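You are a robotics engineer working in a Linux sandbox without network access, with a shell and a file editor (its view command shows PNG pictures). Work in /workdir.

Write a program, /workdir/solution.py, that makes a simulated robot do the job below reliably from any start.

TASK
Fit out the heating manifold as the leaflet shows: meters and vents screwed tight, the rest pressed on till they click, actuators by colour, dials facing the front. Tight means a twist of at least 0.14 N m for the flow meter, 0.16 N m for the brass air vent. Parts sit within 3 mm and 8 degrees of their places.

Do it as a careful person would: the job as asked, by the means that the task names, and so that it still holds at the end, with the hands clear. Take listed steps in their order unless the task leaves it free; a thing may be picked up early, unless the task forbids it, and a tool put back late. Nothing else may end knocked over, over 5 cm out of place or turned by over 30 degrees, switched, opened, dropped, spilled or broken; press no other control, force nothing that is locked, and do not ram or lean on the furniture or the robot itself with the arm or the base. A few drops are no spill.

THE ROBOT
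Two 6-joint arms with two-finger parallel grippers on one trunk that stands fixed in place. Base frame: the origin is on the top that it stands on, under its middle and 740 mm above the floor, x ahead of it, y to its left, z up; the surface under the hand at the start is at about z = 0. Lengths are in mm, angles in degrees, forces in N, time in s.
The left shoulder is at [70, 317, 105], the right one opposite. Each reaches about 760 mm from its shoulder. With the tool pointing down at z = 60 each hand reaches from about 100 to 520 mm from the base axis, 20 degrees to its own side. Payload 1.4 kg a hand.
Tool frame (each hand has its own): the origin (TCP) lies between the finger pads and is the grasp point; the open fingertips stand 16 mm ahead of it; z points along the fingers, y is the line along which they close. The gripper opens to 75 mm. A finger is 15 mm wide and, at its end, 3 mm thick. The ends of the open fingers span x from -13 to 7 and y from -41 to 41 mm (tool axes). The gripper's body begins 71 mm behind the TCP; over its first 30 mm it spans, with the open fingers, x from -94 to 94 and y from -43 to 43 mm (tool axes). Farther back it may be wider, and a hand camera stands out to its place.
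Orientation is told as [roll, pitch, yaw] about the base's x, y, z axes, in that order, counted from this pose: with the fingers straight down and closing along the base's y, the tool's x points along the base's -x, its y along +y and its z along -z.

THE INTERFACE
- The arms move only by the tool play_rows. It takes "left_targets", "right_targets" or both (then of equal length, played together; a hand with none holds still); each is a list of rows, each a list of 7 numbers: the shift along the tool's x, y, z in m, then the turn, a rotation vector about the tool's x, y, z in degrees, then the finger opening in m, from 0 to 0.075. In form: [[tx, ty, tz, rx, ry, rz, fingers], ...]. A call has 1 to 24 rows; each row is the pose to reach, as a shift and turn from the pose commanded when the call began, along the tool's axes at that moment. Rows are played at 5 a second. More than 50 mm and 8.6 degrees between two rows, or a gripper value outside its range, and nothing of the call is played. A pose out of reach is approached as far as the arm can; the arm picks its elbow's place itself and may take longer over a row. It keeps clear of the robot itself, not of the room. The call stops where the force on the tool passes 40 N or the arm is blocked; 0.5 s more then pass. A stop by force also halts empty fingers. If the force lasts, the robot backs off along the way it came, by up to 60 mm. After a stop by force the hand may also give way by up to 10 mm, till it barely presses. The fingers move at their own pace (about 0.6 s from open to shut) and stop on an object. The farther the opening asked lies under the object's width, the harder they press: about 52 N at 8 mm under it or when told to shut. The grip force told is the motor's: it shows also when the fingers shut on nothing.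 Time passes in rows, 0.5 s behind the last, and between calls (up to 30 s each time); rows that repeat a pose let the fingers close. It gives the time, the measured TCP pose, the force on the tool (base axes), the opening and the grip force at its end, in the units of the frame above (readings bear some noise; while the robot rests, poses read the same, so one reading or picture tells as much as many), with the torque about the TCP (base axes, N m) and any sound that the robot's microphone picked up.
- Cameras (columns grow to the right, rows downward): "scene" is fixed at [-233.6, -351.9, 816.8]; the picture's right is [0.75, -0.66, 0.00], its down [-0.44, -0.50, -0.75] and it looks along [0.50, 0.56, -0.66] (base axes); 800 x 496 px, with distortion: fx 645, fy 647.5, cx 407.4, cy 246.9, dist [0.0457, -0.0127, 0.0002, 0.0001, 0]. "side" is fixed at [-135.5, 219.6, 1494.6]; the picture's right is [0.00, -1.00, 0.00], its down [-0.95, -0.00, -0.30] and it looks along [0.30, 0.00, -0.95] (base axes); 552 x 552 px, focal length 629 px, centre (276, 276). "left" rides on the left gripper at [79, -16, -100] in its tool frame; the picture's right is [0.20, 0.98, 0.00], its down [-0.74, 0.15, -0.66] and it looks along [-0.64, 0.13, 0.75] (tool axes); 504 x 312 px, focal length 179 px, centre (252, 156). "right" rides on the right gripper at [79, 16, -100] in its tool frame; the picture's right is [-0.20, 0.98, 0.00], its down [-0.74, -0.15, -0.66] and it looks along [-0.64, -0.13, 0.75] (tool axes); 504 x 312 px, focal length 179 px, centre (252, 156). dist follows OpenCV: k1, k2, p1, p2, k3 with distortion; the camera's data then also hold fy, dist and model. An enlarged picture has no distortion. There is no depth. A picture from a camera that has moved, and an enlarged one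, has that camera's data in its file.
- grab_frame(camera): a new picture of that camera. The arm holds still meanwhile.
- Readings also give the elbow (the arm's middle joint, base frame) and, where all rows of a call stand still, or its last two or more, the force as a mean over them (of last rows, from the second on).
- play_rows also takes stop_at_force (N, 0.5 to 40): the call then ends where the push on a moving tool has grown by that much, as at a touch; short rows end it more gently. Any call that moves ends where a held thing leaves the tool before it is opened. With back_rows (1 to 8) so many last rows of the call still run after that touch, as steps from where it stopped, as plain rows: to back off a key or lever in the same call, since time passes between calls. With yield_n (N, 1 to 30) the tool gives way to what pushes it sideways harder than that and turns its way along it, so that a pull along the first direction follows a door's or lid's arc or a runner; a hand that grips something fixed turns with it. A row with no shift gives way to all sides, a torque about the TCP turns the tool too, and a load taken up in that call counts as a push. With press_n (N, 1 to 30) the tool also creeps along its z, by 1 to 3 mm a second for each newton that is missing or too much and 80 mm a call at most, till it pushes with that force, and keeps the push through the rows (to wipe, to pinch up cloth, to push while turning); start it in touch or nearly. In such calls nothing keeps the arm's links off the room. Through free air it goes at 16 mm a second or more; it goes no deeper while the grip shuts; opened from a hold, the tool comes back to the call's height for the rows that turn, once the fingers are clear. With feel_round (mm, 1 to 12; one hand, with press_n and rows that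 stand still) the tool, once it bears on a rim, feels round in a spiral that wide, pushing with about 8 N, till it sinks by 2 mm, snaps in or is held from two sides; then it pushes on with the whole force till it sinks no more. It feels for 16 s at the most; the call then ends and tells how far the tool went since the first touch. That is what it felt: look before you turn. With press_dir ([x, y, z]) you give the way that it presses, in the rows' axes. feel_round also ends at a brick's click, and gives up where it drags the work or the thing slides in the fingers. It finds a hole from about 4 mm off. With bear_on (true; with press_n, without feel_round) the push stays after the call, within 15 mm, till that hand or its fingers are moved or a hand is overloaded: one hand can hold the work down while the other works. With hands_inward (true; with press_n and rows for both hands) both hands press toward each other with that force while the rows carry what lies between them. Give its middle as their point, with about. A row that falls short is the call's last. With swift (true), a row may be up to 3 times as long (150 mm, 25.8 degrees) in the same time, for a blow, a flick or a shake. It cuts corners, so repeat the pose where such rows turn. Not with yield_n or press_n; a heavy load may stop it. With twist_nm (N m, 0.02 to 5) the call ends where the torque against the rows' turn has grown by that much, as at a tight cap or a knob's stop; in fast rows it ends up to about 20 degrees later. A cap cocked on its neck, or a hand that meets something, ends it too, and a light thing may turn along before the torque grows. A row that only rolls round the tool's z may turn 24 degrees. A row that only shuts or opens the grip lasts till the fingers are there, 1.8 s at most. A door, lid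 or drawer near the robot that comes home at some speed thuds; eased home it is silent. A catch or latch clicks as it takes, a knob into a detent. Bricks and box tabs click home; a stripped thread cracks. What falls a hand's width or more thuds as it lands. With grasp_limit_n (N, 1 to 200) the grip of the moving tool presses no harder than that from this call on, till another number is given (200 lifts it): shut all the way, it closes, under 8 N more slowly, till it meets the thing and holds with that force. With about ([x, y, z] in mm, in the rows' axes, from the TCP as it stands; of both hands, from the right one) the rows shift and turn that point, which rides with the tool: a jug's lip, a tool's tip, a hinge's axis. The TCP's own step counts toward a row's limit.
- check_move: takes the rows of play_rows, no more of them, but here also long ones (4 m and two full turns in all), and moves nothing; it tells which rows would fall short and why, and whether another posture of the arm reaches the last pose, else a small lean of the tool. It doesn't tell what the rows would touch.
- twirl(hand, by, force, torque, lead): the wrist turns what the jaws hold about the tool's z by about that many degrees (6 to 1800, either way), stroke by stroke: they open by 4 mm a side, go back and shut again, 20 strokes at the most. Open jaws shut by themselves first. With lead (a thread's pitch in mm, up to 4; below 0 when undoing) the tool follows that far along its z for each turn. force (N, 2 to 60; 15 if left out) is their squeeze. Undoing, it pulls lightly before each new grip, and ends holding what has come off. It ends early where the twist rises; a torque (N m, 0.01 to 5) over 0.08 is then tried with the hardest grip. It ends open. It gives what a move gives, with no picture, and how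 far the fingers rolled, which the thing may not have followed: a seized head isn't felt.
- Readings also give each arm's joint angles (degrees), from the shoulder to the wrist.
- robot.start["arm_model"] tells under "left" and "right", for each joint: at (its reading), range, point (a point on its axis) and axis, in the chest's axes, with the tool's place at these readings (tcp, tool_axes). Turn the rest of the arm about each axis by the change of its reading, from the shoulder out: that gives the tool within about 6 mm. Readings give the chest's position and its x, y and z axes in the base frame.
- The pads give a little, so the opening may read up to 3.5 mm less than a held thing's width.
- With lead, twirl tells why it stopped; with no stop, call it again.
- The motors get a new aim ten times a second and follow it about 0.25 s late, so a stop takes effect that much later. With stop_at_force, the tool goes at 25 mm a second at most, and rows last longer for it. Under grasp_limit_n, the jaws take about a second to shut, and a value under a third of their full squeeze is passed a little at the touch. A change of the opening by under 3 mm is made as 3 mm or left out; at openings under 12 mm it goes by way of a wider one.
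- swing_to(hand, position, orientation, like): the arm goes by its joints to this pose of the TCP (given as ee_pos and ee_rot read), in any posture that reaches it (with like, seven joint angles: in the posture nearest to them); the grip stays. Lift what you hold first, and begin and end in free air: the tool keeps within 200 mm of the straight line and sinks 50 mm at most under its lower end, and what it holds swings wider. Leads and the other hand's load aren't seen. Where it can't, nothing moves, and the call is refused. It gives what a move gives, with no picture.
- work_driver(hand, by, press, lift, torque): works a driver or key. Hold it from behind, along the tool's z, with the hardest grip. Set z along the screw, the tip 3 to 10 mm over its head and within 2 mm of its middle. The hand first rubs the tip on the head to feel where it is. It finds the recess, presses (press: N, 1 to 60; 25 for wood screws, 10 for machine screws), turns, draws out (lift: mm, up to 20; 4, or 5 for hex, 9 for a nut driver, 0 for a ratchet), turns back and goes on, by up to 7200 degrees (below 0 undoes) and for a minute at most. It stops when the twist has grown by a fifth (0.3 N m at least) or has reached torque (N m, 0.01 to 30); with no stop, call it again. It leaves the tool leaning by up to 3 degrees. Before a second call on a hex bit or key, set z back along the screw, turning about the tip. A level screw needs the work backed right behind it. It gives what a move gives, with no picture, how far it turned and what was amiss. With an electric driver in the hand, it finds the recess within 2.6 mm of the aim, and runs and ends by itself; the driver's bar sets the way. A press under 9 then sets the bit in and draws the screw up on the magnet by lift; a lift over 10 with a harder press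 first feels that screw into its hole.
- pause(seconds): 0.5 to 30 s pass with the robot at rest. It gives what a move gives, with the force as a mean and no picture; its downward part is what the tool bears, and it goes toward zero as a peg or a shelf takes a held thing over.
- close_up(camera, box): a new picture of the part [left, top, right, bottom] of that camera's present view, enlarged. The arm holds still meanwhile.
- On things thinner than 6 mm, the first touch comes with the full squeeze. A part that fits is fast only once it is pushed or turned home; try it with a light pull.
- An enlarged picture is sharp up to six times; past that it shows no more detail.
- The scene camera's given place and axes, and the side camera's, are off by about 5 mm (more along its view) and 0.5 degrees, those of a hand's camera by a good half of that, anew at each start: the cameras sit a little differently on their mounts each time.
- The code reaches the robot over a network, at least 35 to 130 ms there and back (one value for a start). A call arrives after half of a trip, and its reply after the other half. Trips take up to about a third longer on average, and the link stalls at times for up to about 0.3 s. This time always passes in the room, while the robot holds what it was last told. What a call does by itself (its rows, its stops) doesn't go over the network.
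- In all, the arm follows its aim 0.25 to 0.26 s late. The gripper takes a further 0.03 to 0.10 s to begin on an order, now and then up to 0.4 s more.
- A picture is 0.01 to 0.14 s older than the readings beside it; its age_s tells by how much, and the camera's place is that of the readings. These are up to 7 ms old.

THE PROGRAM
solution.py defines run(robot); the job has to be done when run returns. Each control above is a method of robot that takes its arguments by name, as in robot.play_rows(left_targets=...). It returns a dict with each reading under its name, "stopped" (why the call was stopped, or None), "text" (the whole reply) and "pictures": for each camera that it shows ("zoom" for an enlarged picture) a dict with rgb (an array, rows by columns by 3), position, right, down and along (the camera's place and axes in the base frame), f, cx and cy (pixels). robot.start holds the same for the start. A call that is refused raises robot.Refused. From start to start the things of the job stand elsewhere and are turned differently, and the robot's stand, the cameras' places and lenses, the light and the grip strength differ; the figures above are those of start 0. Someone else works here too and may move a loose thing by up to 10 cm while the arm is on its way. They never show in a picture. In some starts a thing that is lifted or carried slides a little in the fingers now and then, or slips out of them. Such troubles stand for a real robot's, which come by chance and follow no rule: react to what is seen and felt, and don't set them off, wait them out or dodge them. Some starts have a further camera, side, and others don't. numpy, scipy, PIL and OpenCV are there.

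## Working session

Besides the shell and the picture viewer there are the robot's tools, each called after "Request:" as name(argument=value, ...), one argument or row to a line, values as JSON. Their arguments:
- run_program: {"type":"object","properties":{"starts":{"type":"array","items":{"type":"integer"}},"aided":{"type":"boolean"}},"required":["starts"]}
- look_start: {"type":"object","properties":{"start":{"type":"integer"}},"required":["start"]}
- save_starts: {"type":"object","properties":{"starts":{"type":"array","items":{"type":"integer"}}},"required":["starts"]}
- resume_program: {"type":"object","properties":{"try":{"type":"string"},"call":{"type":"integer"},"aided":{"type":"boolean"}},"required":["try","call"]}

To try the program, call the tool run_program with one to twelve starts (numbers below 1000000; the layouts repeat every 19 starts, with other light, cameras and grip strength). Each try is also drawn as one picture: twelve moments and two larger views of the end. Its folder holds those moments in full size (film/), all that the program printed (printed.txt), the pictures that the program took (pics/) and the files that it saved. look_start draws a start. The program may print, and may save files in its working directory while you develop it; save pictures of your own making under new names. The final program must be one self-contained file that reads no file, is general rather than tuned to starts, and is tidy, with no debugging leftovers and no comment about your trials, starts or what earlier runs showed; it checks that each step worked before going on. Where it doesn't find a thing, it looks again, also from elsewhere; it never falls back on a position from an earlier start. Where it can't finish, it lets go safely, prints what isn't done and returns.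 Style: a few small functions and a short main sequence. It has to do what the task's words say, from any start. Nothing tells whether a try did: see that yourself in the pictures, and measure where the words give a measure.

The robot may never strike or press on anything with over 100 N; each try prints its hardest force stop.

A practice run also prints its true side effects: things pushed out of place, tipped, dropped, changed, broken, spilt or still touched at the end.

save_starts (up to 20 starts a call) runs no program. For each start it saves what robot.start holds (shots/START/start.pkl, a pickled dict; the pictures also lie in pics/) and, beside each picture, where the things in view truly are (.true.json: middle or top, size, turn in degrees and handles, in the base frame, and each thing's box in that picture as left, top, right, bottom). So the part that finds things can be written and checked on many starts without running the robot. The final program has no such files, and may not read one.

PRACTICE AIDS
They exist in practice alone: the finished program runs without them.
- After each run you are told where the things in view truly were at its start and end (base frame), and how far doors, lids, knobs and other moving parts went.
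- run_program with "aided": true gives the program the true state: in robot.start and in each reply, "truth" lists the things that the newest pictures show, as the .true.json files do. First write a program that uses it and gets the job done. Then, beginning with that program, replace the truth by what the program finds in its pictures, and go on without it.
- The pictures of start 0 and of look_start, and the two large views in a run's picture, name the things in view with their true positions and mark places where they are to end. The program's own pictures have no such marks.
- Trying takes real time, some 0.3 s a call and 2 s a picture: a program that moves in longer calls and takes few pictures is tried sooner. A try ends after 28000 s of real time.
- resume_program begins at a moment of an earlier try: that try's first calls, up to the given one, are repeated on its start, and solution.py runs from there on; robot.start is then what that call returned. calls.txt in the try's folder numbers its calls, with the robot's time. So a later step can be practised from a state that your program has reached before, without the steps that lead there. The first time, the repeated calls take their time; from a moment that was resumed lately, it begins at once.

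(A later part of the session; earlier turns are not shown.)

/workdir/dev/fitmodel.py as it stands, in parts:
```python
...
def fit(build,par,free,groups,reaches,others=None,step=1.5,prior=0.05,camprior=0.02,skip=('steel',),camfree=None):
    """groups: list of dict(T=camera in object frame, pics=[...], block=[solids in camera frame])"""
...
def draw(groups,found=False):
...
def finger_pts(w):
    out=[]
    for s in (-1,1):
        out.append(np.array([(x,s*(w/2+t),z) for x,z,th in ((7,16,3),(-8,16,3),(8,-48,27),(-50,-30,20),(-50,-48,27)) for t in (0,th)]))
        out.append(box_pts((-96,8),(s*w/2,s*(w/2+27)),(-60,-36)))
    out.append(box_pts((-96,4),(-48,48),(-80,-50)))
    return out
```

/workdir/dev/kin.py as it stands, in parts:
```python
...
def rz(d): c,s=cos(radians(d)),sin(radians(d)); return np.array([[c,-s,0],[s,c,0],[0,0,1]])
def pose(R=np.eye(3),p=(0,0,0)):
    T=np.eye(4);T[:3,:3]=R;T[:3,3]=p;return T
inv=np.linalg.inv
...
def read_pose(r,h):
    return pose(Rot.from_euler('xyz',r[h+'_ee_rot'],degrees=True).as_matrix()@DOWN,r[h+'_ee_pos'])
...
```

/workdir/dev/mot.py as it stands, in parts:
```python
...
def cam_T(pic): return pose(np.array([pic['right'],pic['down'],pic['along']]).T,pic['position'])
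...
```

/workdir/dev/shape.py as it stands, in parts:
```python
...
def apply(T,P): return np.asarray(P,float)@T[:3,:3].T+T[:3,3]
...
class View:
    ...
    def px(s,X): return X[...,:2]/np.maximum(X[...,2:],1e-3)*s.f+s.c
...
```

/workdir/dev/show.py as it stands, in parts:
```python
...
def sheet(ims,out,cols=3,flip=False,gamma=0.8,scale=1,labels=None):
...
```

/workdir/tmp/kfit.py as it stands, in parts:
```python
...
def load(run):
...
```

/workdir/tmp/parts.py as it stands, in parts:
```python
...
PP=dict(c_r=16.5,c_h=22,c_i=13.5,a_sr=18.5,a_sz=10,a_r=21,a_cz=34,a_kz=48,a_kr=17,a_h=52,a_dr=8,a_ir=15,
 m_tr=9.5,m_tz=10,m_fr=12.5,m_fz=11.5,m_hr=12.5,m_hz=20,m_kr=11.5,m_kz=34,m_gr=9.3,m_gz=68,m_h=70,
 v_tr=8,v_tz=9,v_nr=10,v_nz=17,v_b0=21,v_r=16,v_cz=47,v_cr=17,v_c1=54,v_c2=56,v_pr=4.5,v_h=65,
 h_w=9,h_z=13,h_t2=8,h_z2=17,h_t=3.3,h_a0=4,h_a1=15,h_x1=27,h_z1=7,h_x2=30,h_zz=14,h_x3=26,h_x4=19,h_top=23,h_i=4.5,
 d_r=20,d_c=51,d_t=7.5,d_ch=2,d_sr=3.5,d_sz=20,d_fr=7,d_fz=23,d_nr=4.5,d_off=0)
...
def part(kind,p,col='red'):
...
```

```bash
cd /workdir; cat tmp/ba1.py; cat tmp/ba2.py; cat tmp/trk.py; cat tmp/kfit.py; cat tmp/parts.py; cat dev/fitmodel.py; cat dev/show.py; cat solution.py
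```

```text
import sys,pickle; sys.path.insert(0,'dev')
from mot import *
from fitmodel import *
np.set_printoptions(precision=2,suppress=True,linewidth=200)
out=[o for o in pickle.load(open('runs/006_start0/out.pkl','rb')) if o['name']=='man']
cams=pickle.load(open('tmp/cams0.pkl','rb'))
par=dict(dx=90,dz=40,w=17,zt=97,y0=-157,y1=157,mr=12,mz=106,mh=9.3,yv=-140,vr=11,vz=107,vh=8,yd=139,dr=7,dzz=122,dh=4,yh=198,hz=112,hs=3.5,hb=6,hbz=104,ar=15,az=113,ahex=17.5,ahz=102,lz=80,lw=20,lh=10,lry=132,lrw=21,lrh=8,nr=20,n0=158,n1=168,n2=220,n3=230,br=16,b0=182,b1=212,b2r=13.5,er=20,e0=-167,e1=-158,ur=9,uz=42,zc=80)
AY=np.array([[1,0,0],[0,0,1],[0,1,0.]])
def build(p):
    S=[];g=lambda n:p[n]
    for k in(0,1):
        o=np.array([p['dx'],0,p['dz']])*k;zt=p['zt'];w=p['w'];zc=p['zc']
        S.append((np.vstack([box_pts((-w,w),(p['y0'],p['y1']),(zt-2*w+3,zt-3)),box_pts((3-w,w-3),(p['y0'],p['y1']),(zt-2*w,zt))])+o,'steel'))
        def port(y,r,z,h):
            S.append((lathe_pts([(r,zt),(r,z-0.6),(r-0.6,z)],o+[0,y,0]),'brass'));S.append((lathe_pts([(h,z-0.1),(h,z+0.02)],o+[0,y,0]),'black'))
        for y,c in zip((75,25,-25,-75),('green','yellow','purple','orange')):
            if k==0: port(y,p['mr'],p['mz'],p['mh'])
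            else:
                S.append((lathe_pts([(p['ar'],p['ahz']),(p['ar'],p['az']-1),(p['ar']-1,p['az'])],o+[0,y,0]),'brass'))
                S.append((lathe_pts([(p['ahex'],zt),(p['ahex'],p['ahz'])],o+[0,y,0],sides=6),'brass'))
                S.append((box_pts((-w-0.05,-w),(y-p['lw'],y+p['lw']),(p['lz']-p['lh'],p['lz']+p['lh']))+o,c))
            S.append((lathe_pts([(p['ur'],p['uz']),(p['ur'],zt-2*w)],o+[0,y,0]),'brass'))
        port(p['yv'],p['vr'],p['vz'],p['vh']);port(p['yd'],p['dr'],p['dzz'],p['dh'])
        S.append((box_pts((-w-0.05,-w),(p['lry']-p['lrw'],p['lry']+p['lrw']),(p['lz']-p['lrh'],p['lz']+p['lrh']))+o,('red','blue')[k]))
        c=o+[0,0,zc]
        for r,a,b,n in ((p['nr'],p['n0'],p['n1'],6),(p['nr'],p['n2'],p['n3'],6),(p['er'],p['e0'],p['e1'],6),(p['br'],p['b0'],p['b1'],32),(p['b2r'],p['n1'],p['n2'],32)):
            S.append((lathe_pts([(r,a),(r,b)],c,AY,n,30),'brass'))
        S.append((lathe_pts([(p['hb'],zc),(p['hb'],p['hbz'])],o+[0,p['yh'],0]),'brass'))
        S.append((box_pts((-p['hs'],p['hs']),(p['yh']-p['hs'],p['yh']+p['hs']),(p['hbz'],p['hz']))+o,'brass'))
    return S
groups=[]
for o,C in zip(out,cams):
    H=inv(cam_T(o['pics'][0]))@read_pose(o['r'],'left')
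    groups.append(dict(T=C,pics=o['pics'][1:],block=[apply(H,p) for p in finger_pts(75)]))
if __name__=='__main__':
    fit(build,par,[],groups,[2,1.5],camprior=1)
    fit(build,par,[k for k in par if k not in('mz','y0','y1')],groups,[2.5,2.5,2,2,1.5,1.5,1,1,0.7,0.7,0.5,0.5],prior=2,camprior=0.2)
    ims=draw(groups);sheet([ims[i] for i in (0,1,3,5,6,8,9,12,14,16,23,24,25,30,33)],'tmp/a.png',3,True)
    pickle.dump((par,[g['T'] for g in groups]),open('tmp/ba1.pkl','wb'))
import sys,pickle; sys.path.insert(0,'dev');sys.path.insert(0,'tmp')
from mot import *
from parts import *
import ba1
np.set_printoptions(precision=2,suppress=True,linewidth=200)
par,_=pickle.load(open('tmp/ba1.pkl','rb'));par.update(mr=12.5,ur=10,uz=34)
out=pickle.load(open('runs/008_start0/out.pkl','rb'));res=pickle.load(open('tmp/008_start0.pkl','rb'))
groups=[]
for o,r in zip(out,res):
    H=inv(cam_T(o['pics'][0]))@read_pose(o['r'],o['h'])
    groups.append(dict(T=r['Ct'],pics=o['pics'][1:],block=[apply(H,p) for p in finger_pts(75)]))
fit(ba1.build,par,[k for k in par if k not in('mz','y0','y1')],groups,[2,1.5,1.5,1,1,0.7,0.5,0.5],prior=2,camprior=0.01,step=2.5)
pickle.dump((par,[g['T'] for g in groups]),open('tmp/ba2.pkl','wb'))
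for r,g in zip(res,groups): r['Ct']=g['T'];r['info']=g['info']
pickle.dump(res,open('tmp/008_start0.pkl','wb'))
ims=draw(groups);sheet(ims[::14][:12],'tmp/a.png',3,True)
import sys,pickle,time; sys.path.insert(0,'dev');sys.path.insert(0,'tmp')
from mot import *
from fitmodel import *
import ba1
np.set_printoptions(precision=2,suppress=True,linewidth=200)
par,_=pickle.load(open('tmp/ba1.pkl','rb'));par.update(mr=12.5,ur=10,uz=34)
solids=[Solid(p,c) for p,c in ba1.build(par)]
M=pose(p=(277,237,0))
grid=np.array([(a,b,c) for a in np.arange(-12,12.1,1) for b in np.arange(-9,9.1,1) for c in (-6,-3,0,3,6)])
dR=np.array([pose(R) for R in Rot.from_rotvec(grid,degrees=True).as_matrix()])
for run in sys.argv[1:]:
    out=pickle.load(open(f'runs/{run}/out.pkl','rb'));res=[];ims=[]
    for o in out:
        t=time.time()
        C=cam_T(o['pics'][0]);views=[View(p,C) for p in o['pics']]
        fp=[apply(read_pose(o['r'],o['h']),p) for p in finger_pts(75)]
        H=C@dR@inv(C)@M
        sc=search(views[0],solids,M,H,3)
        T=H[sc.argmax()]
        T,info,sup=refine(views[:1],solids,T,[12,10,8,6,4],[30]*3+[6]*3,fp,4)
        dbg=[]
        T,info,sup=refine(views[1:],solids,T,[4,3,2,1.5,1,0.7],[30]*3+[6]*3,fp,2,dbg)
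        Ct=inv(T)@C;D=inv(C)@M@Ct
        print(o['h'],grid[sc.argmax()],round(sc.max(),2),round(sup,2),D[:3,3],Rot.from_matrix(D[:3,:3]).as_rotvec(degrees=True),round(time.time()-t,1)) if sup<0.6 or len(res)%12==0 else 0
        res.append(dict(h=o['h'],r=o['r'],C=C,Ct=Ct,info=info,sup=sup,q0=o['q0'],q=o['q']))
        if len(res)%6==0: ims.append(draw([dict(pics=o['pics'][1:],dbg=dbg)])[0])
    pickle.dump(res,open(f'tmp/{run}.pkl','wb'))
sheet(ims,'tmp/a.png',3,True)
import sys,pickle,time; sys.path.insert(0,'dev')
from mot import *
from shape import *
from scipy.optimize import least_squares
np.set_printoptions(precision=2,suppress=True,linewidth=200)
AX=[2,1,1,1,0,2]
def torques(h,q):
    F=fk(h,q,True);s=SIDE[h];sg=[s,1,1,1,-s,-s]
    ms=[(1,(0,0,132),1.47),(2,(121,0,54),0.98),(3,(30,0,-55),0.47),(4,(0,0,-35),0.4),(6,(-40,0,-85),0.55)]
    tau=np.zeros(6)
    for j in range(1,6):
        for l,c,m in ms:
            if l>=j: tau[j]+=np.cross(apply(F[l],c)-F[j][:3,3],[0,0,-9.81*m/1000])@F[j][:3,AX[j]]*sg[j]
    return tau
def load(run):
    D=pickle.load(open(f'tmp/{run}.pkl','rb'))
    for d in D:
        T=read_pose(d['r'],d['h']);d['qr']=(read_q(d['r'],d['h'])+ik(d['h'],T))/2;d['mount']=inv(T)@d['C'];d['tau']=torques(d['h'],d['qr']);d['dir']=np.sign(d['q']-d['q0'])
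    for h in SIDE:
        m=np.mean([d['mount'] for d in D if d['h']==h],0);m[:3,:3]=Rot.from_matrix(m[:3,:3]).as_matrix()
        for d in D:
            if d['h']==h: d['mount']=m;d['qr']=(read_q(d['r'],h)+ik(h,read_pose(d['r'],h))+ik(h,d['C']@inv(m)))/3
    return D
def solve(D,terms,verbose=True):
    n=6+6*len(terms)+6
    def res(x,split=False):
        M=pose(rz(x[2]),(277+x[0],237+x[1],x[3]));R=[]
        for d in D:
            p=x[5+n*(d['h']=='right'):][:n]
            q=d['qr']+p[:6]
            for k,t in enumerate(terms): q=q+p[12+6*k:18+6*k]*t(d)
            Ct=d['Ct'].copy();Ct[:3,3]=(Ct[:3,3]-[0,0,100])*(1+x[4]/100)+[0,0,100]
            E=inv(M@Ct)@fk(d['h'],q)@d['mount']@nudge(p[6:12])
            R.append(np.r_[E[:3,3],Rot.from_matrix(E[:3,:3]).as_rotvec(degrees=True)])
        R=np.array(R)
        if split: return R
        pr=np.r_[[3]*6,3,3,3,.3,.3,.3,[3]*(6*len(terms))]
        return np.r_[(R/[1,1,1,.25,.25,.25]).ravel(),x[5:]/np.r_[pr,pr]]
    s=least_squares(res,np.zeros(5+2*n),loss='soft_l1',max_nfev=15)
    R=res(s.x,True);print('M',s.x[:5],'rms',R.std(0))
    if verbose:
        for i,h in enumerate(SIDE): print(h,s.x[5+n*i:][:n].reshape(-1,6))
    return s.x,R
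if __name__=='__main__':
  for run in('008_start0','008_start19'):
    D=load(run);print(run)
    solve(D,[],False)
    solve(D,[lambda d:d['tau']])
    solve(D,[lambda d:d['tau'],lambda d:np.tanh(d['tau']/0.03)*[0,0,0,1,1,1]+np.tanh(d['tau']/0.3)*[0,1,0,0,0,0],lambda d:d['dir']])
import sys; sys.path.insert(0,'dev')
from fitmodel import *
PP=dict(c_r=16.5,c_h=22,c_i=13.5,a_sr=18.5,a_sz=10,a_r=21,a_cz=34,a_kz=48,a_kr=17,a_h=52,a_dr=8,a_ir=15,
 m_tr=9.5,m_tz=10,m_fr=12.5,m_fz=11.5,m_hr=12.5,m_hz=20,m_kr=11.5,m_kz=34,m_gr=9.3,m_gz=68,m_h=70,
 v_tr=8,v_tz=9,v_nr=10,v_nz=17,v_b0=21,v_r=16,v_cz=47,v_cr=17,v_c1=54,v_c2=56,v_pr=4.5,v_h=65,
 h_w=9,h_z=13,h_t2=8,h_z2=17,h_t=3.3,h_a0=4,h_a1=15,h_x1=27,h_z1=7,h_x2=30,h_zz=14,h_x3=26,h_x4=19,h_top=23,h_i=4.5,
 d_r=20,d_c=51,d_t=7.5,d_ch=2,d_sr=3.5,d_sz=20,d_fr=7,d_fz=23,d_nr=4.5,d_off=0)
AY=np.array([[1,0,0],[0,0,1],[0,1,0.]])
def part(kind,p,col='red'):
    g=type('P',(),p);L=lathe_pts
    if kind=='collar': return [(L([(g.c_r-.6,0),(g.c_r,.6),(g.c_r,g.c_h-.6),(g.c_r-.6,g.c_h)]),'red'),(L([(g.c_i,-.02),(g.c_i,g.c_h+.02)]),'darkred')]
    if kind=='actuator': return [(L([(g.a_sr,0),(g.a_sr,g.a_sz)]),'white'),(L([(g.a_r-1,g.a_sz-1),(g.a_r,g.a_sz),(g.a_r,g.a_cz)]),'white'),(L([(g.a_r,g.a_cz),(g.a_r,g.a_kz),(g.a_kr,g.a_h-.5)]),col),(L([(g.a_dr,g.a_h-1),(g.a_dr,g.a_h)]),'white'),(L([(g.a_ir,-.02),(g.a_ir,1)]),'shade')]
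    if kind=='meter': return [(L([(g.m_tr,0),(g.m_tr,g.m_tz)]),'brass'),(L([(g.m_fr,g.m_tz),(g.m_fr,g.m_fz)]),'brass'),(L([(g.m_hr,g.m_fz),(g.m_hr,g.m_hz)]),'brass'),(L([(g.m_kr,g.m_hz),(g.m_kr,g.m_kz)]),'dark'),(L([(g.m_gr,g.m_kz),(g.m_gr,g.m_gz),(g.m_gr-2,g.m_h)]),'white')]
    if kind=='vent': return [(L([(g.v_tr,0),(g.v_tr,g.v_tz)]),'brass'),(L([(g.v_nr,g.v_tz),(g.v_nr,g.v_nz)]),'brass'),(L([(g.v_r-4,g.v_nz),(g.v_r,g.v_b0),(g.v_r,g.v_cz)]),'brass'),(L([(g.v_cr,g.v_cz),(g.v_cr,g.v_c1),(g.v_cr-2,g.v_c2)]),'brass'),(L([(g.v_pr,g.v_c2),(g.v_pr,g.v_h-1),(g.v_pr-1,g.v_h)]),'dark')]
    if kind=='handle':
        S=[(box_pts((-g.h_w,g.h_w),(-g.h_w,g.h_w),(0,g.h_z)),col),(box_pts((-g.h_w,g.h_w),(-g.h_t2,g.h_t2),(g.h_z,g.h_z2)),col),(L([(g.h_i,-.02),(g.h_i,1)]),'darkred')]
        for s in(-1,1): S.append((np.array([(s*x,y,z) for x,z in((g.h_w,g.h_a0),(g.h_w,g.h_a1),(g.h_x1,g.h_z1),(g.h_x2,g.h_zz),(g.h_x3,g.h_top),(g.h_x4,g.h_top)) for y in(-g.h_t,g.h_t)]),col))
        return S
    if kind=='dial': return [(L([(g.d_r,-g.d_t),(g.d_r,g.d_t-g.d_ch),(g.d_r-g.d_ch,g.d_t)],(0,0,g.d_c),AY),'white'),(L([(g.d_sr,0),(g.d_sr,g.d_sz)],(0,g.d_off,0)),'white'),(L([(g.d_fr,g.d_sz),(g.d_fr,g.d_fz)],(0,g.d_off,0)),'white'),(L([(g.d_nr,g.d_fz),(g.d_nr,33)],(0,g.d_off,0)),'white')]
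import shape
for k,v in dict(darkred=(60,14,14),shade=(110,110,110),rack=(140,95,55)).items(): shape.TONE[k]=tone(v)
"""dev only: bundle adjustment of shape parameters and camera poses on edges"""
from shape import *
from show import sheet
from scipy.optimize import least_squares
def nudge(d): return pose(Rot.from_rotvec(d[3:],degrees=True).as_matrix(),d[:3])
def fit(build,par,free,groups,reaches,others=None,step=1.5,prior=0.05,camprior=0.02,skip=('steel',),camfree=None):
    """groups: list of dict(T=camera in object frame, pics=[...], block=[solids in camera frame])"""
    for reach in reaches:
        solids=[Solid(p,c) for p,c in build(par)]
        dP=[]
        for n in free:
            dP.append(np.vstack([(q-s.pts)/0.01 for (q,_),s in zip(build({**par,n:par[n]+0.01}),solids)]))
        J=[];r=[];W=[];nf=len(free);base=np.r_[0,np.cumsum([len(s.pts) for s in solids])];dP=np.array(dP).reshape(nf,base[-1],3)
        for gi,g in enumerate(groups):
            C=inv(g['T']);oth=[Solid(apply(g['T'],p),'finger') for p in g.get('block',[])]
            P,N,pin,pout,ref=outline(solids,g['T'][:3,3],step,oth,skip)
            ok=pout!='finger';P,N,ref,E=P[ok],N[ok],ref[ok],contrast(pin[ok],pout[ok])
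            X=apply(C,P);Nc=N@C[:3,:3].T;g['dbg']=[]
            for pic in g['pics']:
                v=View(pic,None);uv=v.px(X);n=unit(v.px(X+0.1*Nc)-uv)
                k=np.nonzero(v.inside(uv,3)&(X[:,2]>10))[0]
                if len(k)<5: g['dbg'].append((uv[k],uv[k]));continue
                rp=max(1.5,reach*v.f/np.median(X[k,2]))
                off,st=edges2(v,uv[k],n[k],E[k],rp);g['dbg'].append((uv[k],uv[k]+n[k]*off[:,None]))
                gain=((v.px(X[k]+0.1*Nc[k])-uv[k])*n[k]).sum(1)/0.1
                o,i,j=ref[k,:3].astype(int).T;w=ref[k,3:]
                Jp=((dP[:,base[o]+i]*w+dP[:,base[o]+j]*(1-w))*N[k]).sum(2).T
                Jk=np.c_[Jp,-Nc[k],-np.cross(X[k],Nc[k])*np.pi/180]*gain[:,None]
                J.append((np.r_[np.arange(nf),nf+6*gi+np.arange(6)],Jk.astype(np.float32),off,np.clip(st/0.08,0,1),max(0.7,rp/4)));r.append(off)
        r=np.concatenate(r);x=np.zeros(nf+6*len(groups))
        for it in range(6):
            A=np.diag(np.r_[np.full(nf,prior),np.full(6*len(groups),camprior)])*(1.+reach*10);b=np.zeros(len(x))
            for idx,Jk,off,w0,sc in J:
                w=w0/(1+((off-Jk@x[idx])/sc)**2)**(1 if it else 0.3)
                A[np.ix_(idx,idx)]+=Jk.T@(Jk*w[:,None]);b[idx]+=Jk.T@(w*off)
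            x=np.linalg.solve(A,b)
        for gi,g in enumerate(groups): g['info']=A[nf+6*gi:,nf+6*gi:][:6,:6]
        for a,n in enumerate(free): par[n]+=x[a]
        for gi,g in enumerate(groups): g['T']=g['T']@nudge(x[nf+6*gi:nf+6*gi+6])
        print(reach,len(r),'med',np.median(np.abs(r)).round(2),end='; ')
    print();print({k:round(float(v),2) for k,v in par.items()})
    return par
def draw(groups,found=False):
    ims=[]
    for g in groups:
        for pic,(a,b) in zip(g['pics'],g['dbg']):
            im=pic['rgb'].copy()
            for u in a: cv2.circle(im,tuple(((u-0.5)*16).astype(int)),12,(0,255,255),-1,cv2.LINE_AA,4)
            if found:
                for u in b: cv2.circle(im,tuple(((u-0.5)*16).astype(int)),10,(255,0,255),-1,cv2.LINE_AA,4)
            ims.append(im)
    return ims
def finger_pts(w):
    out=[]
    for s in (-1,1):
        out.append(np.array([(x,s*(w/2+t),z) for x,z,th in ((7,16,3),(-8,16,3),(8,-48,27),(-50,-30,20),(-50,-48,27)) for t in (0,th)]))
        out.append(box_pts((-96,8),(s*w/2,s*(w/2+27)),(-60,-36)))
    out.append(box_pts((-96,4),(-48,48),(-80,-50)))
    return out
import numpy as np,cv2
def sheet(ims,out,cols=3,flip=False,gamma=0.8,scale=1,labels=None):
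    H=max(i.shape[0] for i in ims);W=max(i.shape[1] for i in ims)
    M=np.zeros((H*((len(ims)+cols-1)//cols),W*min(cols,len(ims)),3),np.uint8)
    for k,i in enumerate(ims):
        if i.ndim==2: i=np.dstack([i]*3)
        i=(255*(np.clip(i,0,255)/255)**gamma).astype(np.uint8)
        if flip: i=i[::-1,::-1]
        i=np.ascontiguousarray(i)
        cv2.putText(i,str(labels[k] if labels else k),(3,14),0,0.5,(255,255,0))
        M[(k//cols)*H:(k//cols)*H+i.shape[0],(k%cols)*W:(k%cols)*W+i.shape[1]]=i
    if scale!=1: M=cv2.resize(M,None,fx=scale,fy=scale,interpolation=cv2.INTER_AREA if scale<1 else cv2.INTER_CUBIC)
    cv2.imwrite(out,M[...,::-1])
import sys,os,time
sys.path.insert(0,'/workdir/dev')
from mot import *
from shape import *
def tiles(robot,A,pts):
    C=read_pose(A.r,A.h)@hand_cam(robot,A.h)
    X=apply(inv(C),pts);X=X[X[:,2]>30];uv=X[:,:2]/X[:,2:]*178.8+[252,156]
    lo=np.clip(uv.min(0)-25,0,[504,312]);hi=np.clip(uv.max(0)+25,0,[504,312])
    out=[]
    w=max((hi[0]-lo[0])/2,(hi[1]-lo[1])*504/312/1.5,100);w=min(w,252);hh=w*312/504
    for u in np.linspace(lo[0],hi[0]-w,int(np.ceil((hi[0]-lo[0])/w-0.01))):
        for v in np.linspace(lo[1],hi[1]-hh,int(np.ceil((hi[1]-lo[1])/hh-0.2))):
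            u=np.clip(u,0,504-w);v=np.clip(v,0,312-hh)
            out.append(robot.close_up(camera=A.h,box=[int(u),int(v),int(u+w),int(v+hh)])['pictures']['zoom'])
    return out
def run(robot):
    arms={h:Arm(robot,h) for h in SIDE}
    poses=pickle.load(open('/workdir/tmp/poses.pkl','rb'))
    home=np.array([0,-10,65,75,90,0.])
    for A in arms.values(): A.sync()
    arms['left'].go(tool([200,540,260],55,30))
    for A in arms.values(): A.joints(home)
    pts=apply(pose(p=(277,237,0)),box_pts((0,90),(-150,0,220),(80,140)))
    out=[]
    for h,A in arms.items():
        arms['left' if h=='right' else 'right'].joints(home+[-50,0,0,0,0,0])
        A.joints(home)
        for q in poses[h]:
            q0=ik(h,A.cmd)
            A.joints(q);A.play([A.cmd]*2)
            pics=[robot.grab_frame(camera=h)['pictures'][h]]+tiles(robot,A,pts)
            out.append(dict(h=h,r={k:v for k,v in A.r.items() if k!='pictures'},pics=pics,cmd=A.cmd,q0=q0,q=q))
        A.joints(home)
    pickle.dump(out,open('out.pkl','wb'))
```

View /workdir/start0/pics/000_scene.png

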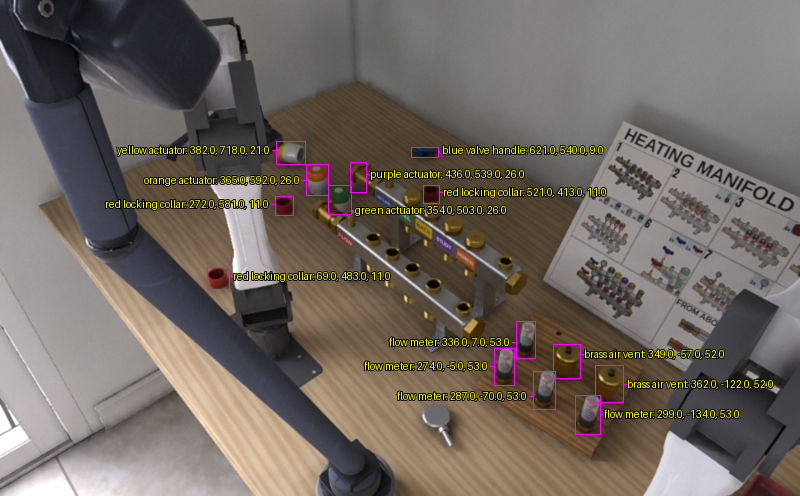

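```bash
cd /workdir; cat > tmp/l.py <<'E'
import sys,pickle; sys.path.insert(0,'dev')
from mot import *
for run in ('006_start0','007_start0','007_start19'):
    out=pickle.load(open(f'runs/{run}/out.pkl','rb'))
    print(run,[(i,o['name'],o.get('h'),len(o['pics'])) for i,o in enumerate(out)])
E
timeout 100 python tmp/l.py; python - <<'E'
import json,glob
seen={}
for f in glob.glob('/workdir/shots/0/pics/*.true.json'):
    d=json.load(open(f))
    for t in (d if isinstance(d,list) else d.get('things',d)):
        print(f[-18:],{k:v for k,v in t.items() if k not in('box',)})
    break
E
```

```text
006_start0 [(0, 'handle', 'left', 2), (1, 'handle', 'left', 2), (2, 'collar', 'left', 2), (3, 'collar', 'left', 2), (4, 'act', 'left', 4), (5, 'act', 'left', 2), (6, 'up', 'left', 1), (7, 'man', 'left', 7), (8, 'man', 'left', 9), (9, 'man', 'left', 7), (10, 'man', 'left', 7), (11, 'man', 'left', 7), (12, 'man', 'left', 4), (13, 'dial', 'right', 2), (14, 'dial', 'right', 2), (15, 'rack', 'right', 3), (16, 'rack', 'right', 4)]
007_start0 [(0, 'handle', 'left', 2), (1, 'handle', 'left', 2), (2, 'collar', 'left', 2), (3, 'collar', 'left', 2), (4, 'act', 'left', 4), (5, 'act', 'left', 2), (6, 'up', 'left', 1), (7, 'man', 'left', 7), (8, 'man', 'left', 9), (9, 'man', 'left', 7), (10, 'man', 'left', 7), (11, 'man', 'left', 7), (12, 'man', 'left', 4), (13, 'dial', 'right', 2), (14, 'dial', 'right', 2), (15, 'rack', 'right', 3), (16, 'rack', 'right', 4)]
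007_start19 [(0, 'handle', 'left', 2), (1, 'handle', 'left', 2), (2, 'collar', 'left', 2), (3, 'collar', 'left', 2), (4, 'act', 'left', 4), (5, 'act', 'left', 2), (6, 'up', 'left', 1), (7, 'man', 'left', 7), (8, 'man', 'left', 9), (9, 'man', 'left', 7), (10, 'man', 'left', 7), (11, 'man', 'left', 7), (12, 'man', 'left', 4), (13, 'dial', 'right', 2), (14, 'dial', 'right', 2), (15, 'rack', 'right', 3), (16, 'rack', 'right', 4)]
000_side.true.json {'name': 'flow meter', 'centre': [274.0, -5.0, 53.0], 'size': [25.0, 25.0, 70.0], 'yaw': -79.0, 'tilt': 0, 'foot_top_z': [18.0, 88.0]}
000_side.true.json {'name': 'flow meter', 'centre': [287.0, -70.0, 53.0], 'size': [25.0, 25.0, 70.0], 'yaw': -79.0, 'tilt': 0, 'foot_top_z': [18.0, 88.0]}
000_side.true.json {'name': 'flow meter', 'centre': [299.0, -134.0, 53.0], 'size': [25.0, 25.0, 70.0], 'yaw': -79.0, 'tilt': 0, 'foot_top_z': [18.0, 88.0]}
000_side.true.json {'name': 'flow meter', 'centre': [336.0, 7.0, 53.0], 'size': [25.0, 25.0, 70.0], 'yaw': -79.0, 'tilt': 0, 'foot_top_z': [18.0, 88.0]}
000_side.true.json {'name': 'red locking collar', 'centre': [272.0, 581.0, 11.0], 'size': [33.0, 33.0, 22.0], 'yaw': 39.0, 'tilt': 0, 'foot_top_z': [0.0, 22.0]}
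000_side.true.json {'name': 'red locking collar', 'centre': [69.0, 483.0, 11.0], 'size': [33.0, 33.0, 22.0], 'yaw': -146.0, 'tilt': 0, 'foot_top_z': [0.0, 22.0]}
000_side.true.json {'name': 'red locking collar', 'centre': [278.0, 741.0, 11.0], 'size': [33.0, 33.0, 22.0], 'yaw': 90.0, 'tilt': 0, 'foot_top_z': [0.0, 22.0]}
000_side.true.json {'name': 'red locking collar', 'centre': [521.0, 413.0, 11.0], 'size': [33.0, 33.0, 22.0], 'yaw': 2.0, 'tilt': 0, 'foot_top_z': [0.0, 22.0]}
000_side.true.json {'name': 'brass air vent', 'centre': [349.0, -57.0, 52.0], 'size': [34.0, 34.0, 65.0], 'yaw': -79.0, 'tilt': 0, 'foot_top_z': [19.0, 84.0]}
000_side.true.json {'name': 'brass air vent', 'centre': [362.0, -122.0, 52.0], 'size': [34.0, 34.0, 65.0], 'yaw': -79.0, 'tilt': 0, 'foot_top_z': [19.0, 84.0]}
000_side.true.json {'name': 'green actuator', 'centre': [354.0, 503.0, 26.0], 'size': [42.0, 42.0, 52.0], 'yaw': -101.0, 'tilt': 0, 'foot_top_z': [0.0, 52.0]}
000_side.true.json {'name': 'yellow actuator', 'centre': [382.0, 718.0, 21.0], 'size': [42.0, 42.0, 52.0], 'yaw': 117.0, 'tilt': 90, 'foot_top_z': [0.0, 42.0]}
000_side.true.json {'name': 'purple actuator', 'centre': [436.0, 539.0, 26.0], 'size': [42.0, 42.0, 52.0], 'yaw': -75.0, 'tilt': 0, 'foot_top_z': [0.0, 52.0]}
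000_side.true.json {'name': 'orange actuator', 'centre': [365.0, 592.0, 26.0], 'size': [42.0, 42.0, 52.0], 'yaw': -108.0, 'tilt': 0, 'foot_top_z': [0.0, 52.0]}
000_side.true.json {'name': 'red valve handle', 'centre': [143.0, 505.0, 9.0], 'size': [60.0, 18.0, 23.0], 'yaw': -176.0, 'tilt': 90, 'foot_top_z': [0.0, 18.0]}
000_side.true.json {'name': 'blue valve handle', 'centre': [621.0, 540.0, 9.0], 'size': [60.0, 18.0, 23.0], 'yaw': 140.0, 'tilt': 90, 'foot_top_z': [0.0, 18.0]}
```

```bash
cd /workdir; cat > tmp/l.py <<'E'
import sys,pickle; sys.path.insert(0,'dev')
from mot import *
from show import sheet
out=pickle.load(open(f'runs/006_start0/out.pkl','rb'))
ims=[];lab=[]
for i,o in enumerate(out):
    if o['name'] in('man','up'): continue
    for k,p in enumerate(o['pics'][1:]): ims.append(p['rgb']);lab.append(f'{i}.{k+1}')
sheet(ims,'tmp/a.png',4,True,labels=lab,scale=0.9)
E
timeout 100 python tmp/l.py
```

```text
(no output)
```

View /workdir/tmp/a.png

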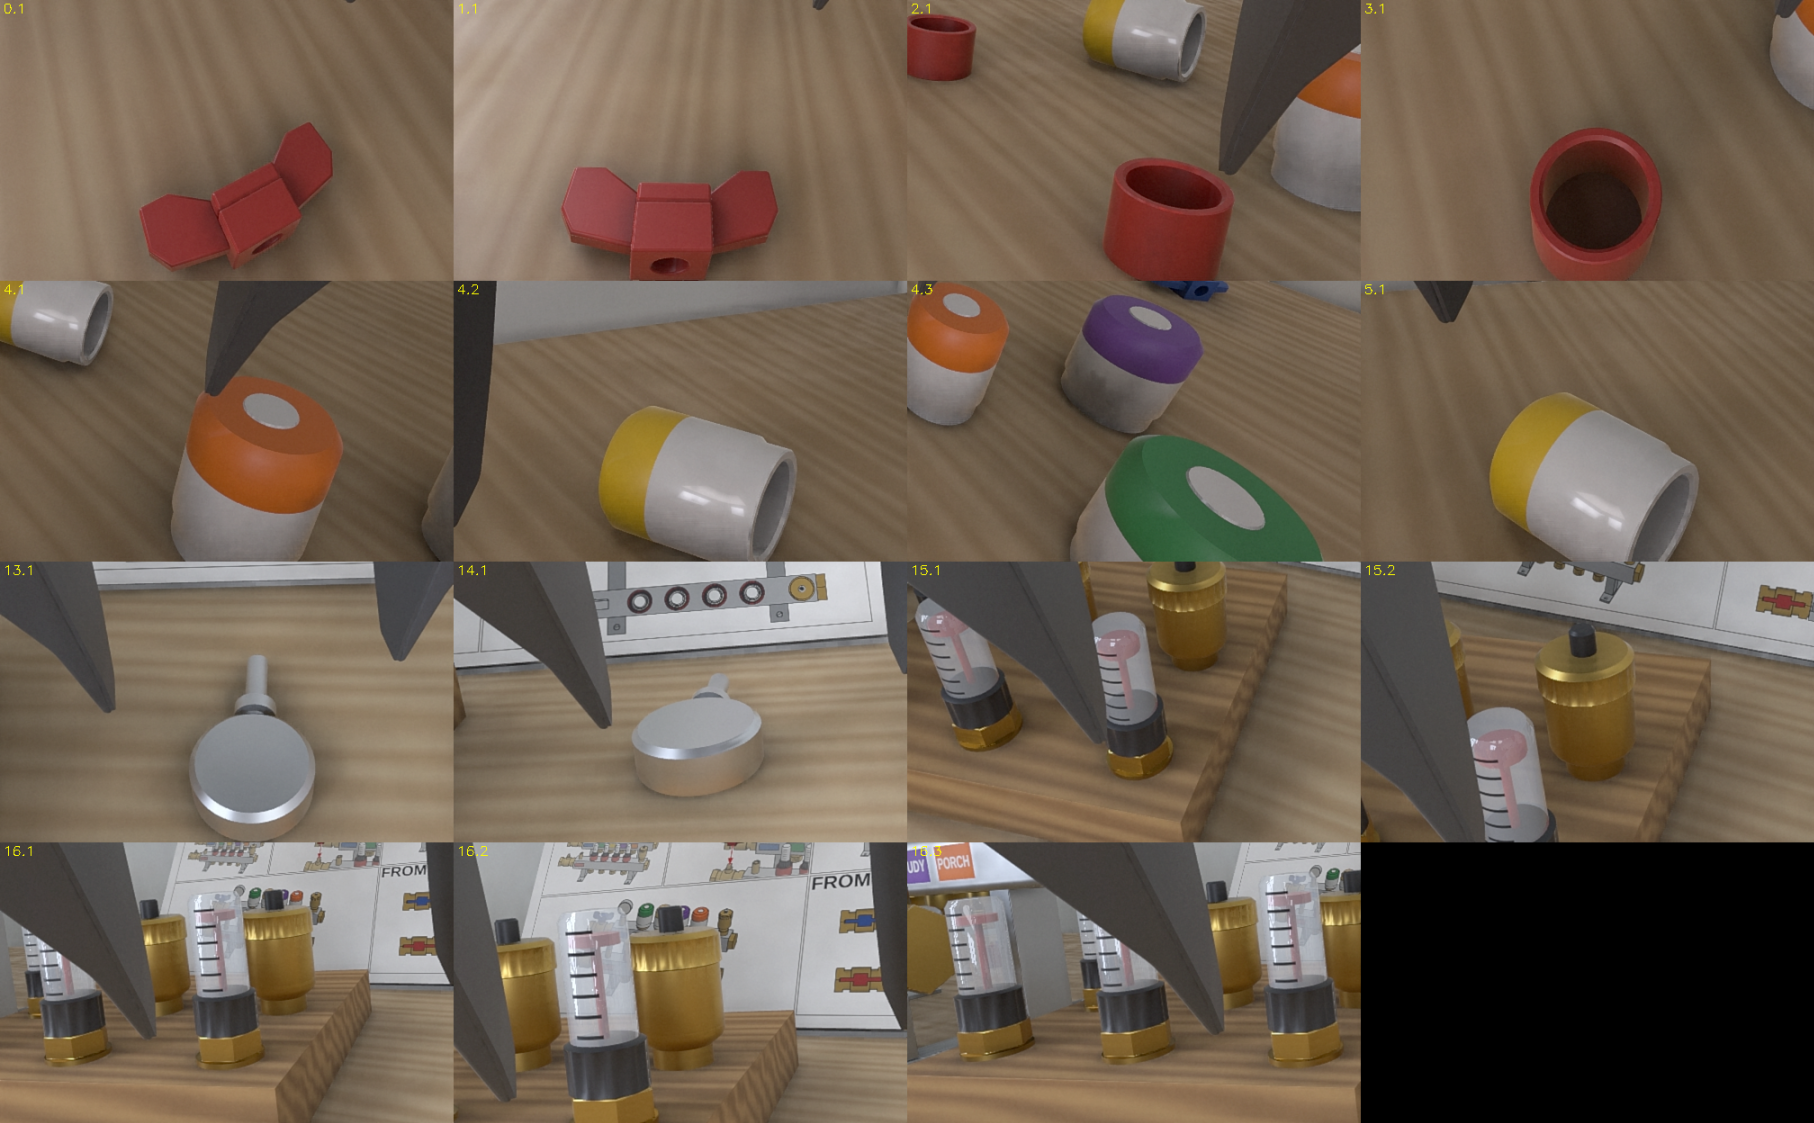

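```bash
cd /workdir; cat > tmp/ba3.py <<'E'
import sys,pickle,json; sys.path.insert(0,'dev');sys.path.insert(0,'tmp')
from mot import *
from parts import *
import ba1
np.set_printoptions(precision=2,suppress=True,linewidth=200)
mpar,_=pickle.load(open('tmp/ba2.pkl','rb'))
out=pickle.load(open('runs/008_start0/out.pkl','rb'));res=pickle.load(open('tmp/008_start0.pkl','rb'))
# triangulate some points by projecting candidate M
ims=[]
for M in (pose(rz(-1.5),(304,230,-12)),pose(rz(0),(280,237,0))):
  for i in (3,20,40,55):
    o,r=out[i],res[i];C=M@r['Ct'];v=View(o['pics'][0],C);im=v.rgb.copy()
    for p in [(274,-5,88),(287,-70,88),(299,-134,88),(336,7,88),(272,581,22),(69,483,22),(278,741,22),(521,413,22),(349,-57,84),(362,-122,84),(354,503,52),(436,539,52),(365,592,52)]:
        X=apply(inv(C),p)
        if X[2]>0: cv2.circle(im,tuple(v.px(X).astype(int).tolist()),2,(0,255,255),-1)
    ims.append(im)
sheet(ims,'tmp/a.png',4,True)
E
timeout 100 python tmp/ba3.py
```

```text
(no output)
```

View /workdir/tmp/a.png

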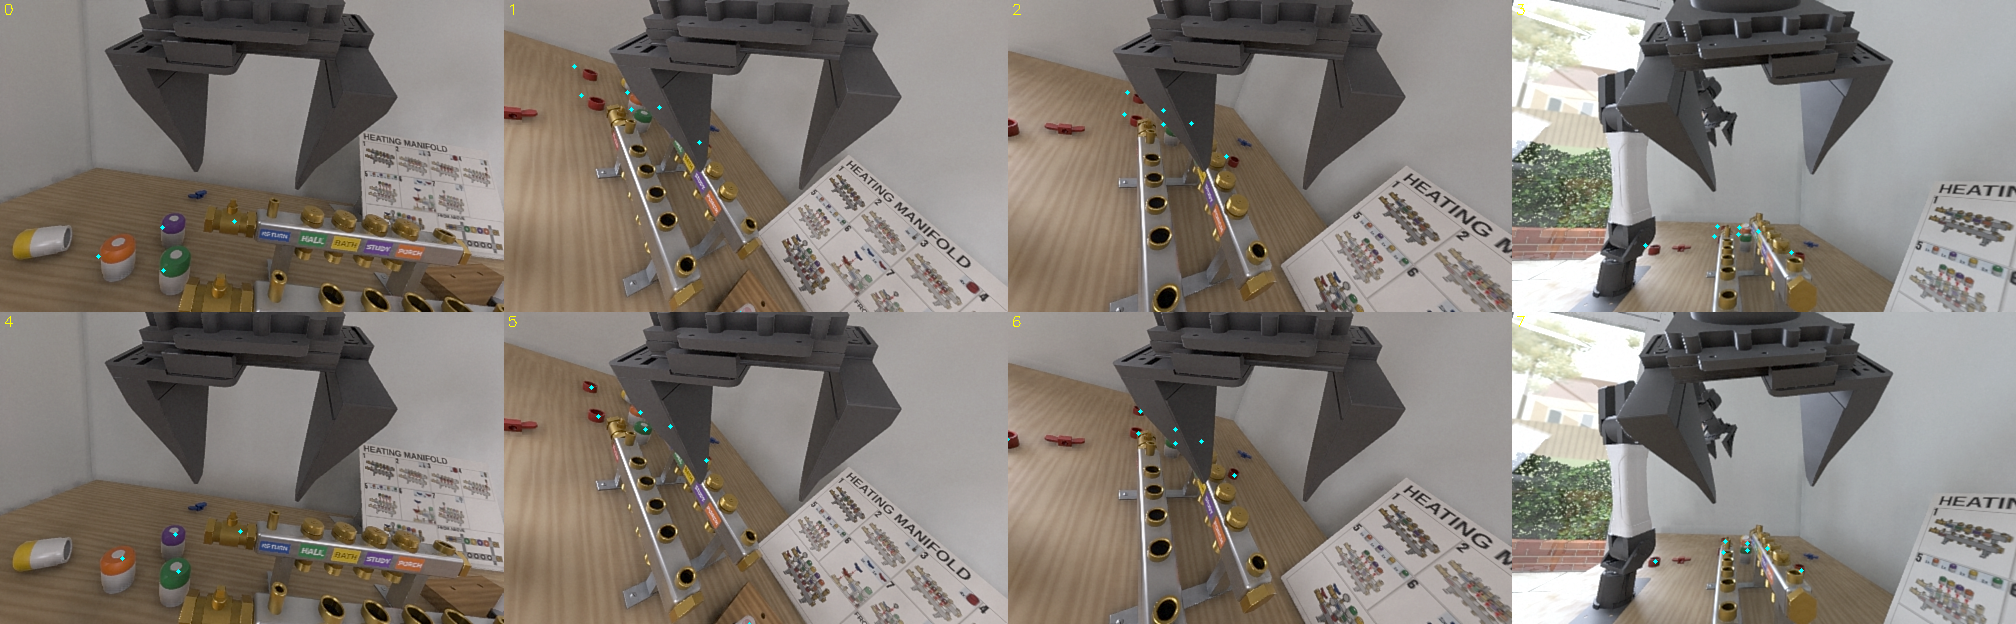

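```bash
cd /workdir; cat > tmp/ba3.py <<'E'
import sys,pickle,json; sys.path.insert(0,'dev');sys.path.insert(0,'tmp')
from mot import *
from parts import *
import ba1
np.set_printoptions(precision=2,suppress=True,linewidth=200)
mpar,_=pickle.load(open('tmp/ba2.pkl','rb'))
out=pickle.load(open('runs/008_start0/out.pkl','rb'));res=pickle.load(open('tmp/008_start0.pkl','rb'))
things=[('collar',(272,581,0),0),('collar',(69,483,0),0),('collar',(278,741,0),0),('collar',(521,413,0),0),('actuator',(354,503,0),'green'),('actuator',(436,539,0),'purple'),('actuator',(365,592,0),'orange'),
 ('vent',(349,-57,19),0),('vent',(362,-122,19),0)]+[('meter',(x,y,18),0) for x,y in((274,-5),(287,-70),(299,-134),(336,7))]
def MM(p): return pose(rz(p['Myaw']),(p['Mx'],p['My'],p['Mz']))
def build(p):
    S=ba1.build(mpar);A=inv(MM(p));c=np.array([0,0,100.])
    for kind,at,col in things:
        S+=[(c+(apply(A,pts+at)-c)/(1+p['Ms']/100),paint) for pts,paint in part(kind,p,col)]
    return S
if __name__=='__main__':
  par=dict(PP,Mx=280,My=237,Mz=0,Myaw=0,Ms=0)
  groups=[]
  for o,r in zip(out,res):
    H=inv(cam_T(o['pics'][0]))@read_pose(o['r'],o['h'])
    groups.append(dict(T=r['Ct'],pics=o['pics'],block=[apply(H,p) for p in finger_pts(75)]))
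  fit(build,par,['Mx','My','Mz','Myaw'],groups[::2],[8,8,6,6,5,4,3],prior=0.01,camprior=10,step=4)
  fit(build,par,['Mx','My','Mz','Myaw','Ms'],groups,[3,2,2,1.5,1,1],prior=0.01,camprior=0.01,step=3)
  pickle.dump((par,[g['T'] for g in groups],[g['info'] for g in groups]),open('tmp/ba3.pkl','wb'))
  ims=draw([dict(g,pics=g['pics'][:1]) for g in groups[::8]]);sheet(ims,'tmp/a.png',3,True)
E
time timeout 550 python tmp/ba3.py | sed -e "s/'c_r.*'Mx/Mx/"
```

```text
8 75178 med 0.87; 8 75241 med 0.73; 6 75201 med 0.69; 6 75284 med 0.68; 5 75342 med 0.67; 4 75316 med 0.66; 3 75242 med 0.64; 
{Mx': 284.66, 'My': 234.74, 'Mz': -12.5, 'Myaw': 0.05, 'Ms': 0.0}
3 195473 med 0.65; 2 195520 med 0.64; 2 195611 med 0.63; 1.5 195511 med 0.63; 1 195460 med 0.61; 1 195479 med 0.61; 
{Mx': 284.64, 'My': 234.73, 'Mz': -12.47, 'Myaw': 0.05, 'Ms': 0.01}
real	0m22.271s
user	0m22.241s
sys	0m0.224s
```

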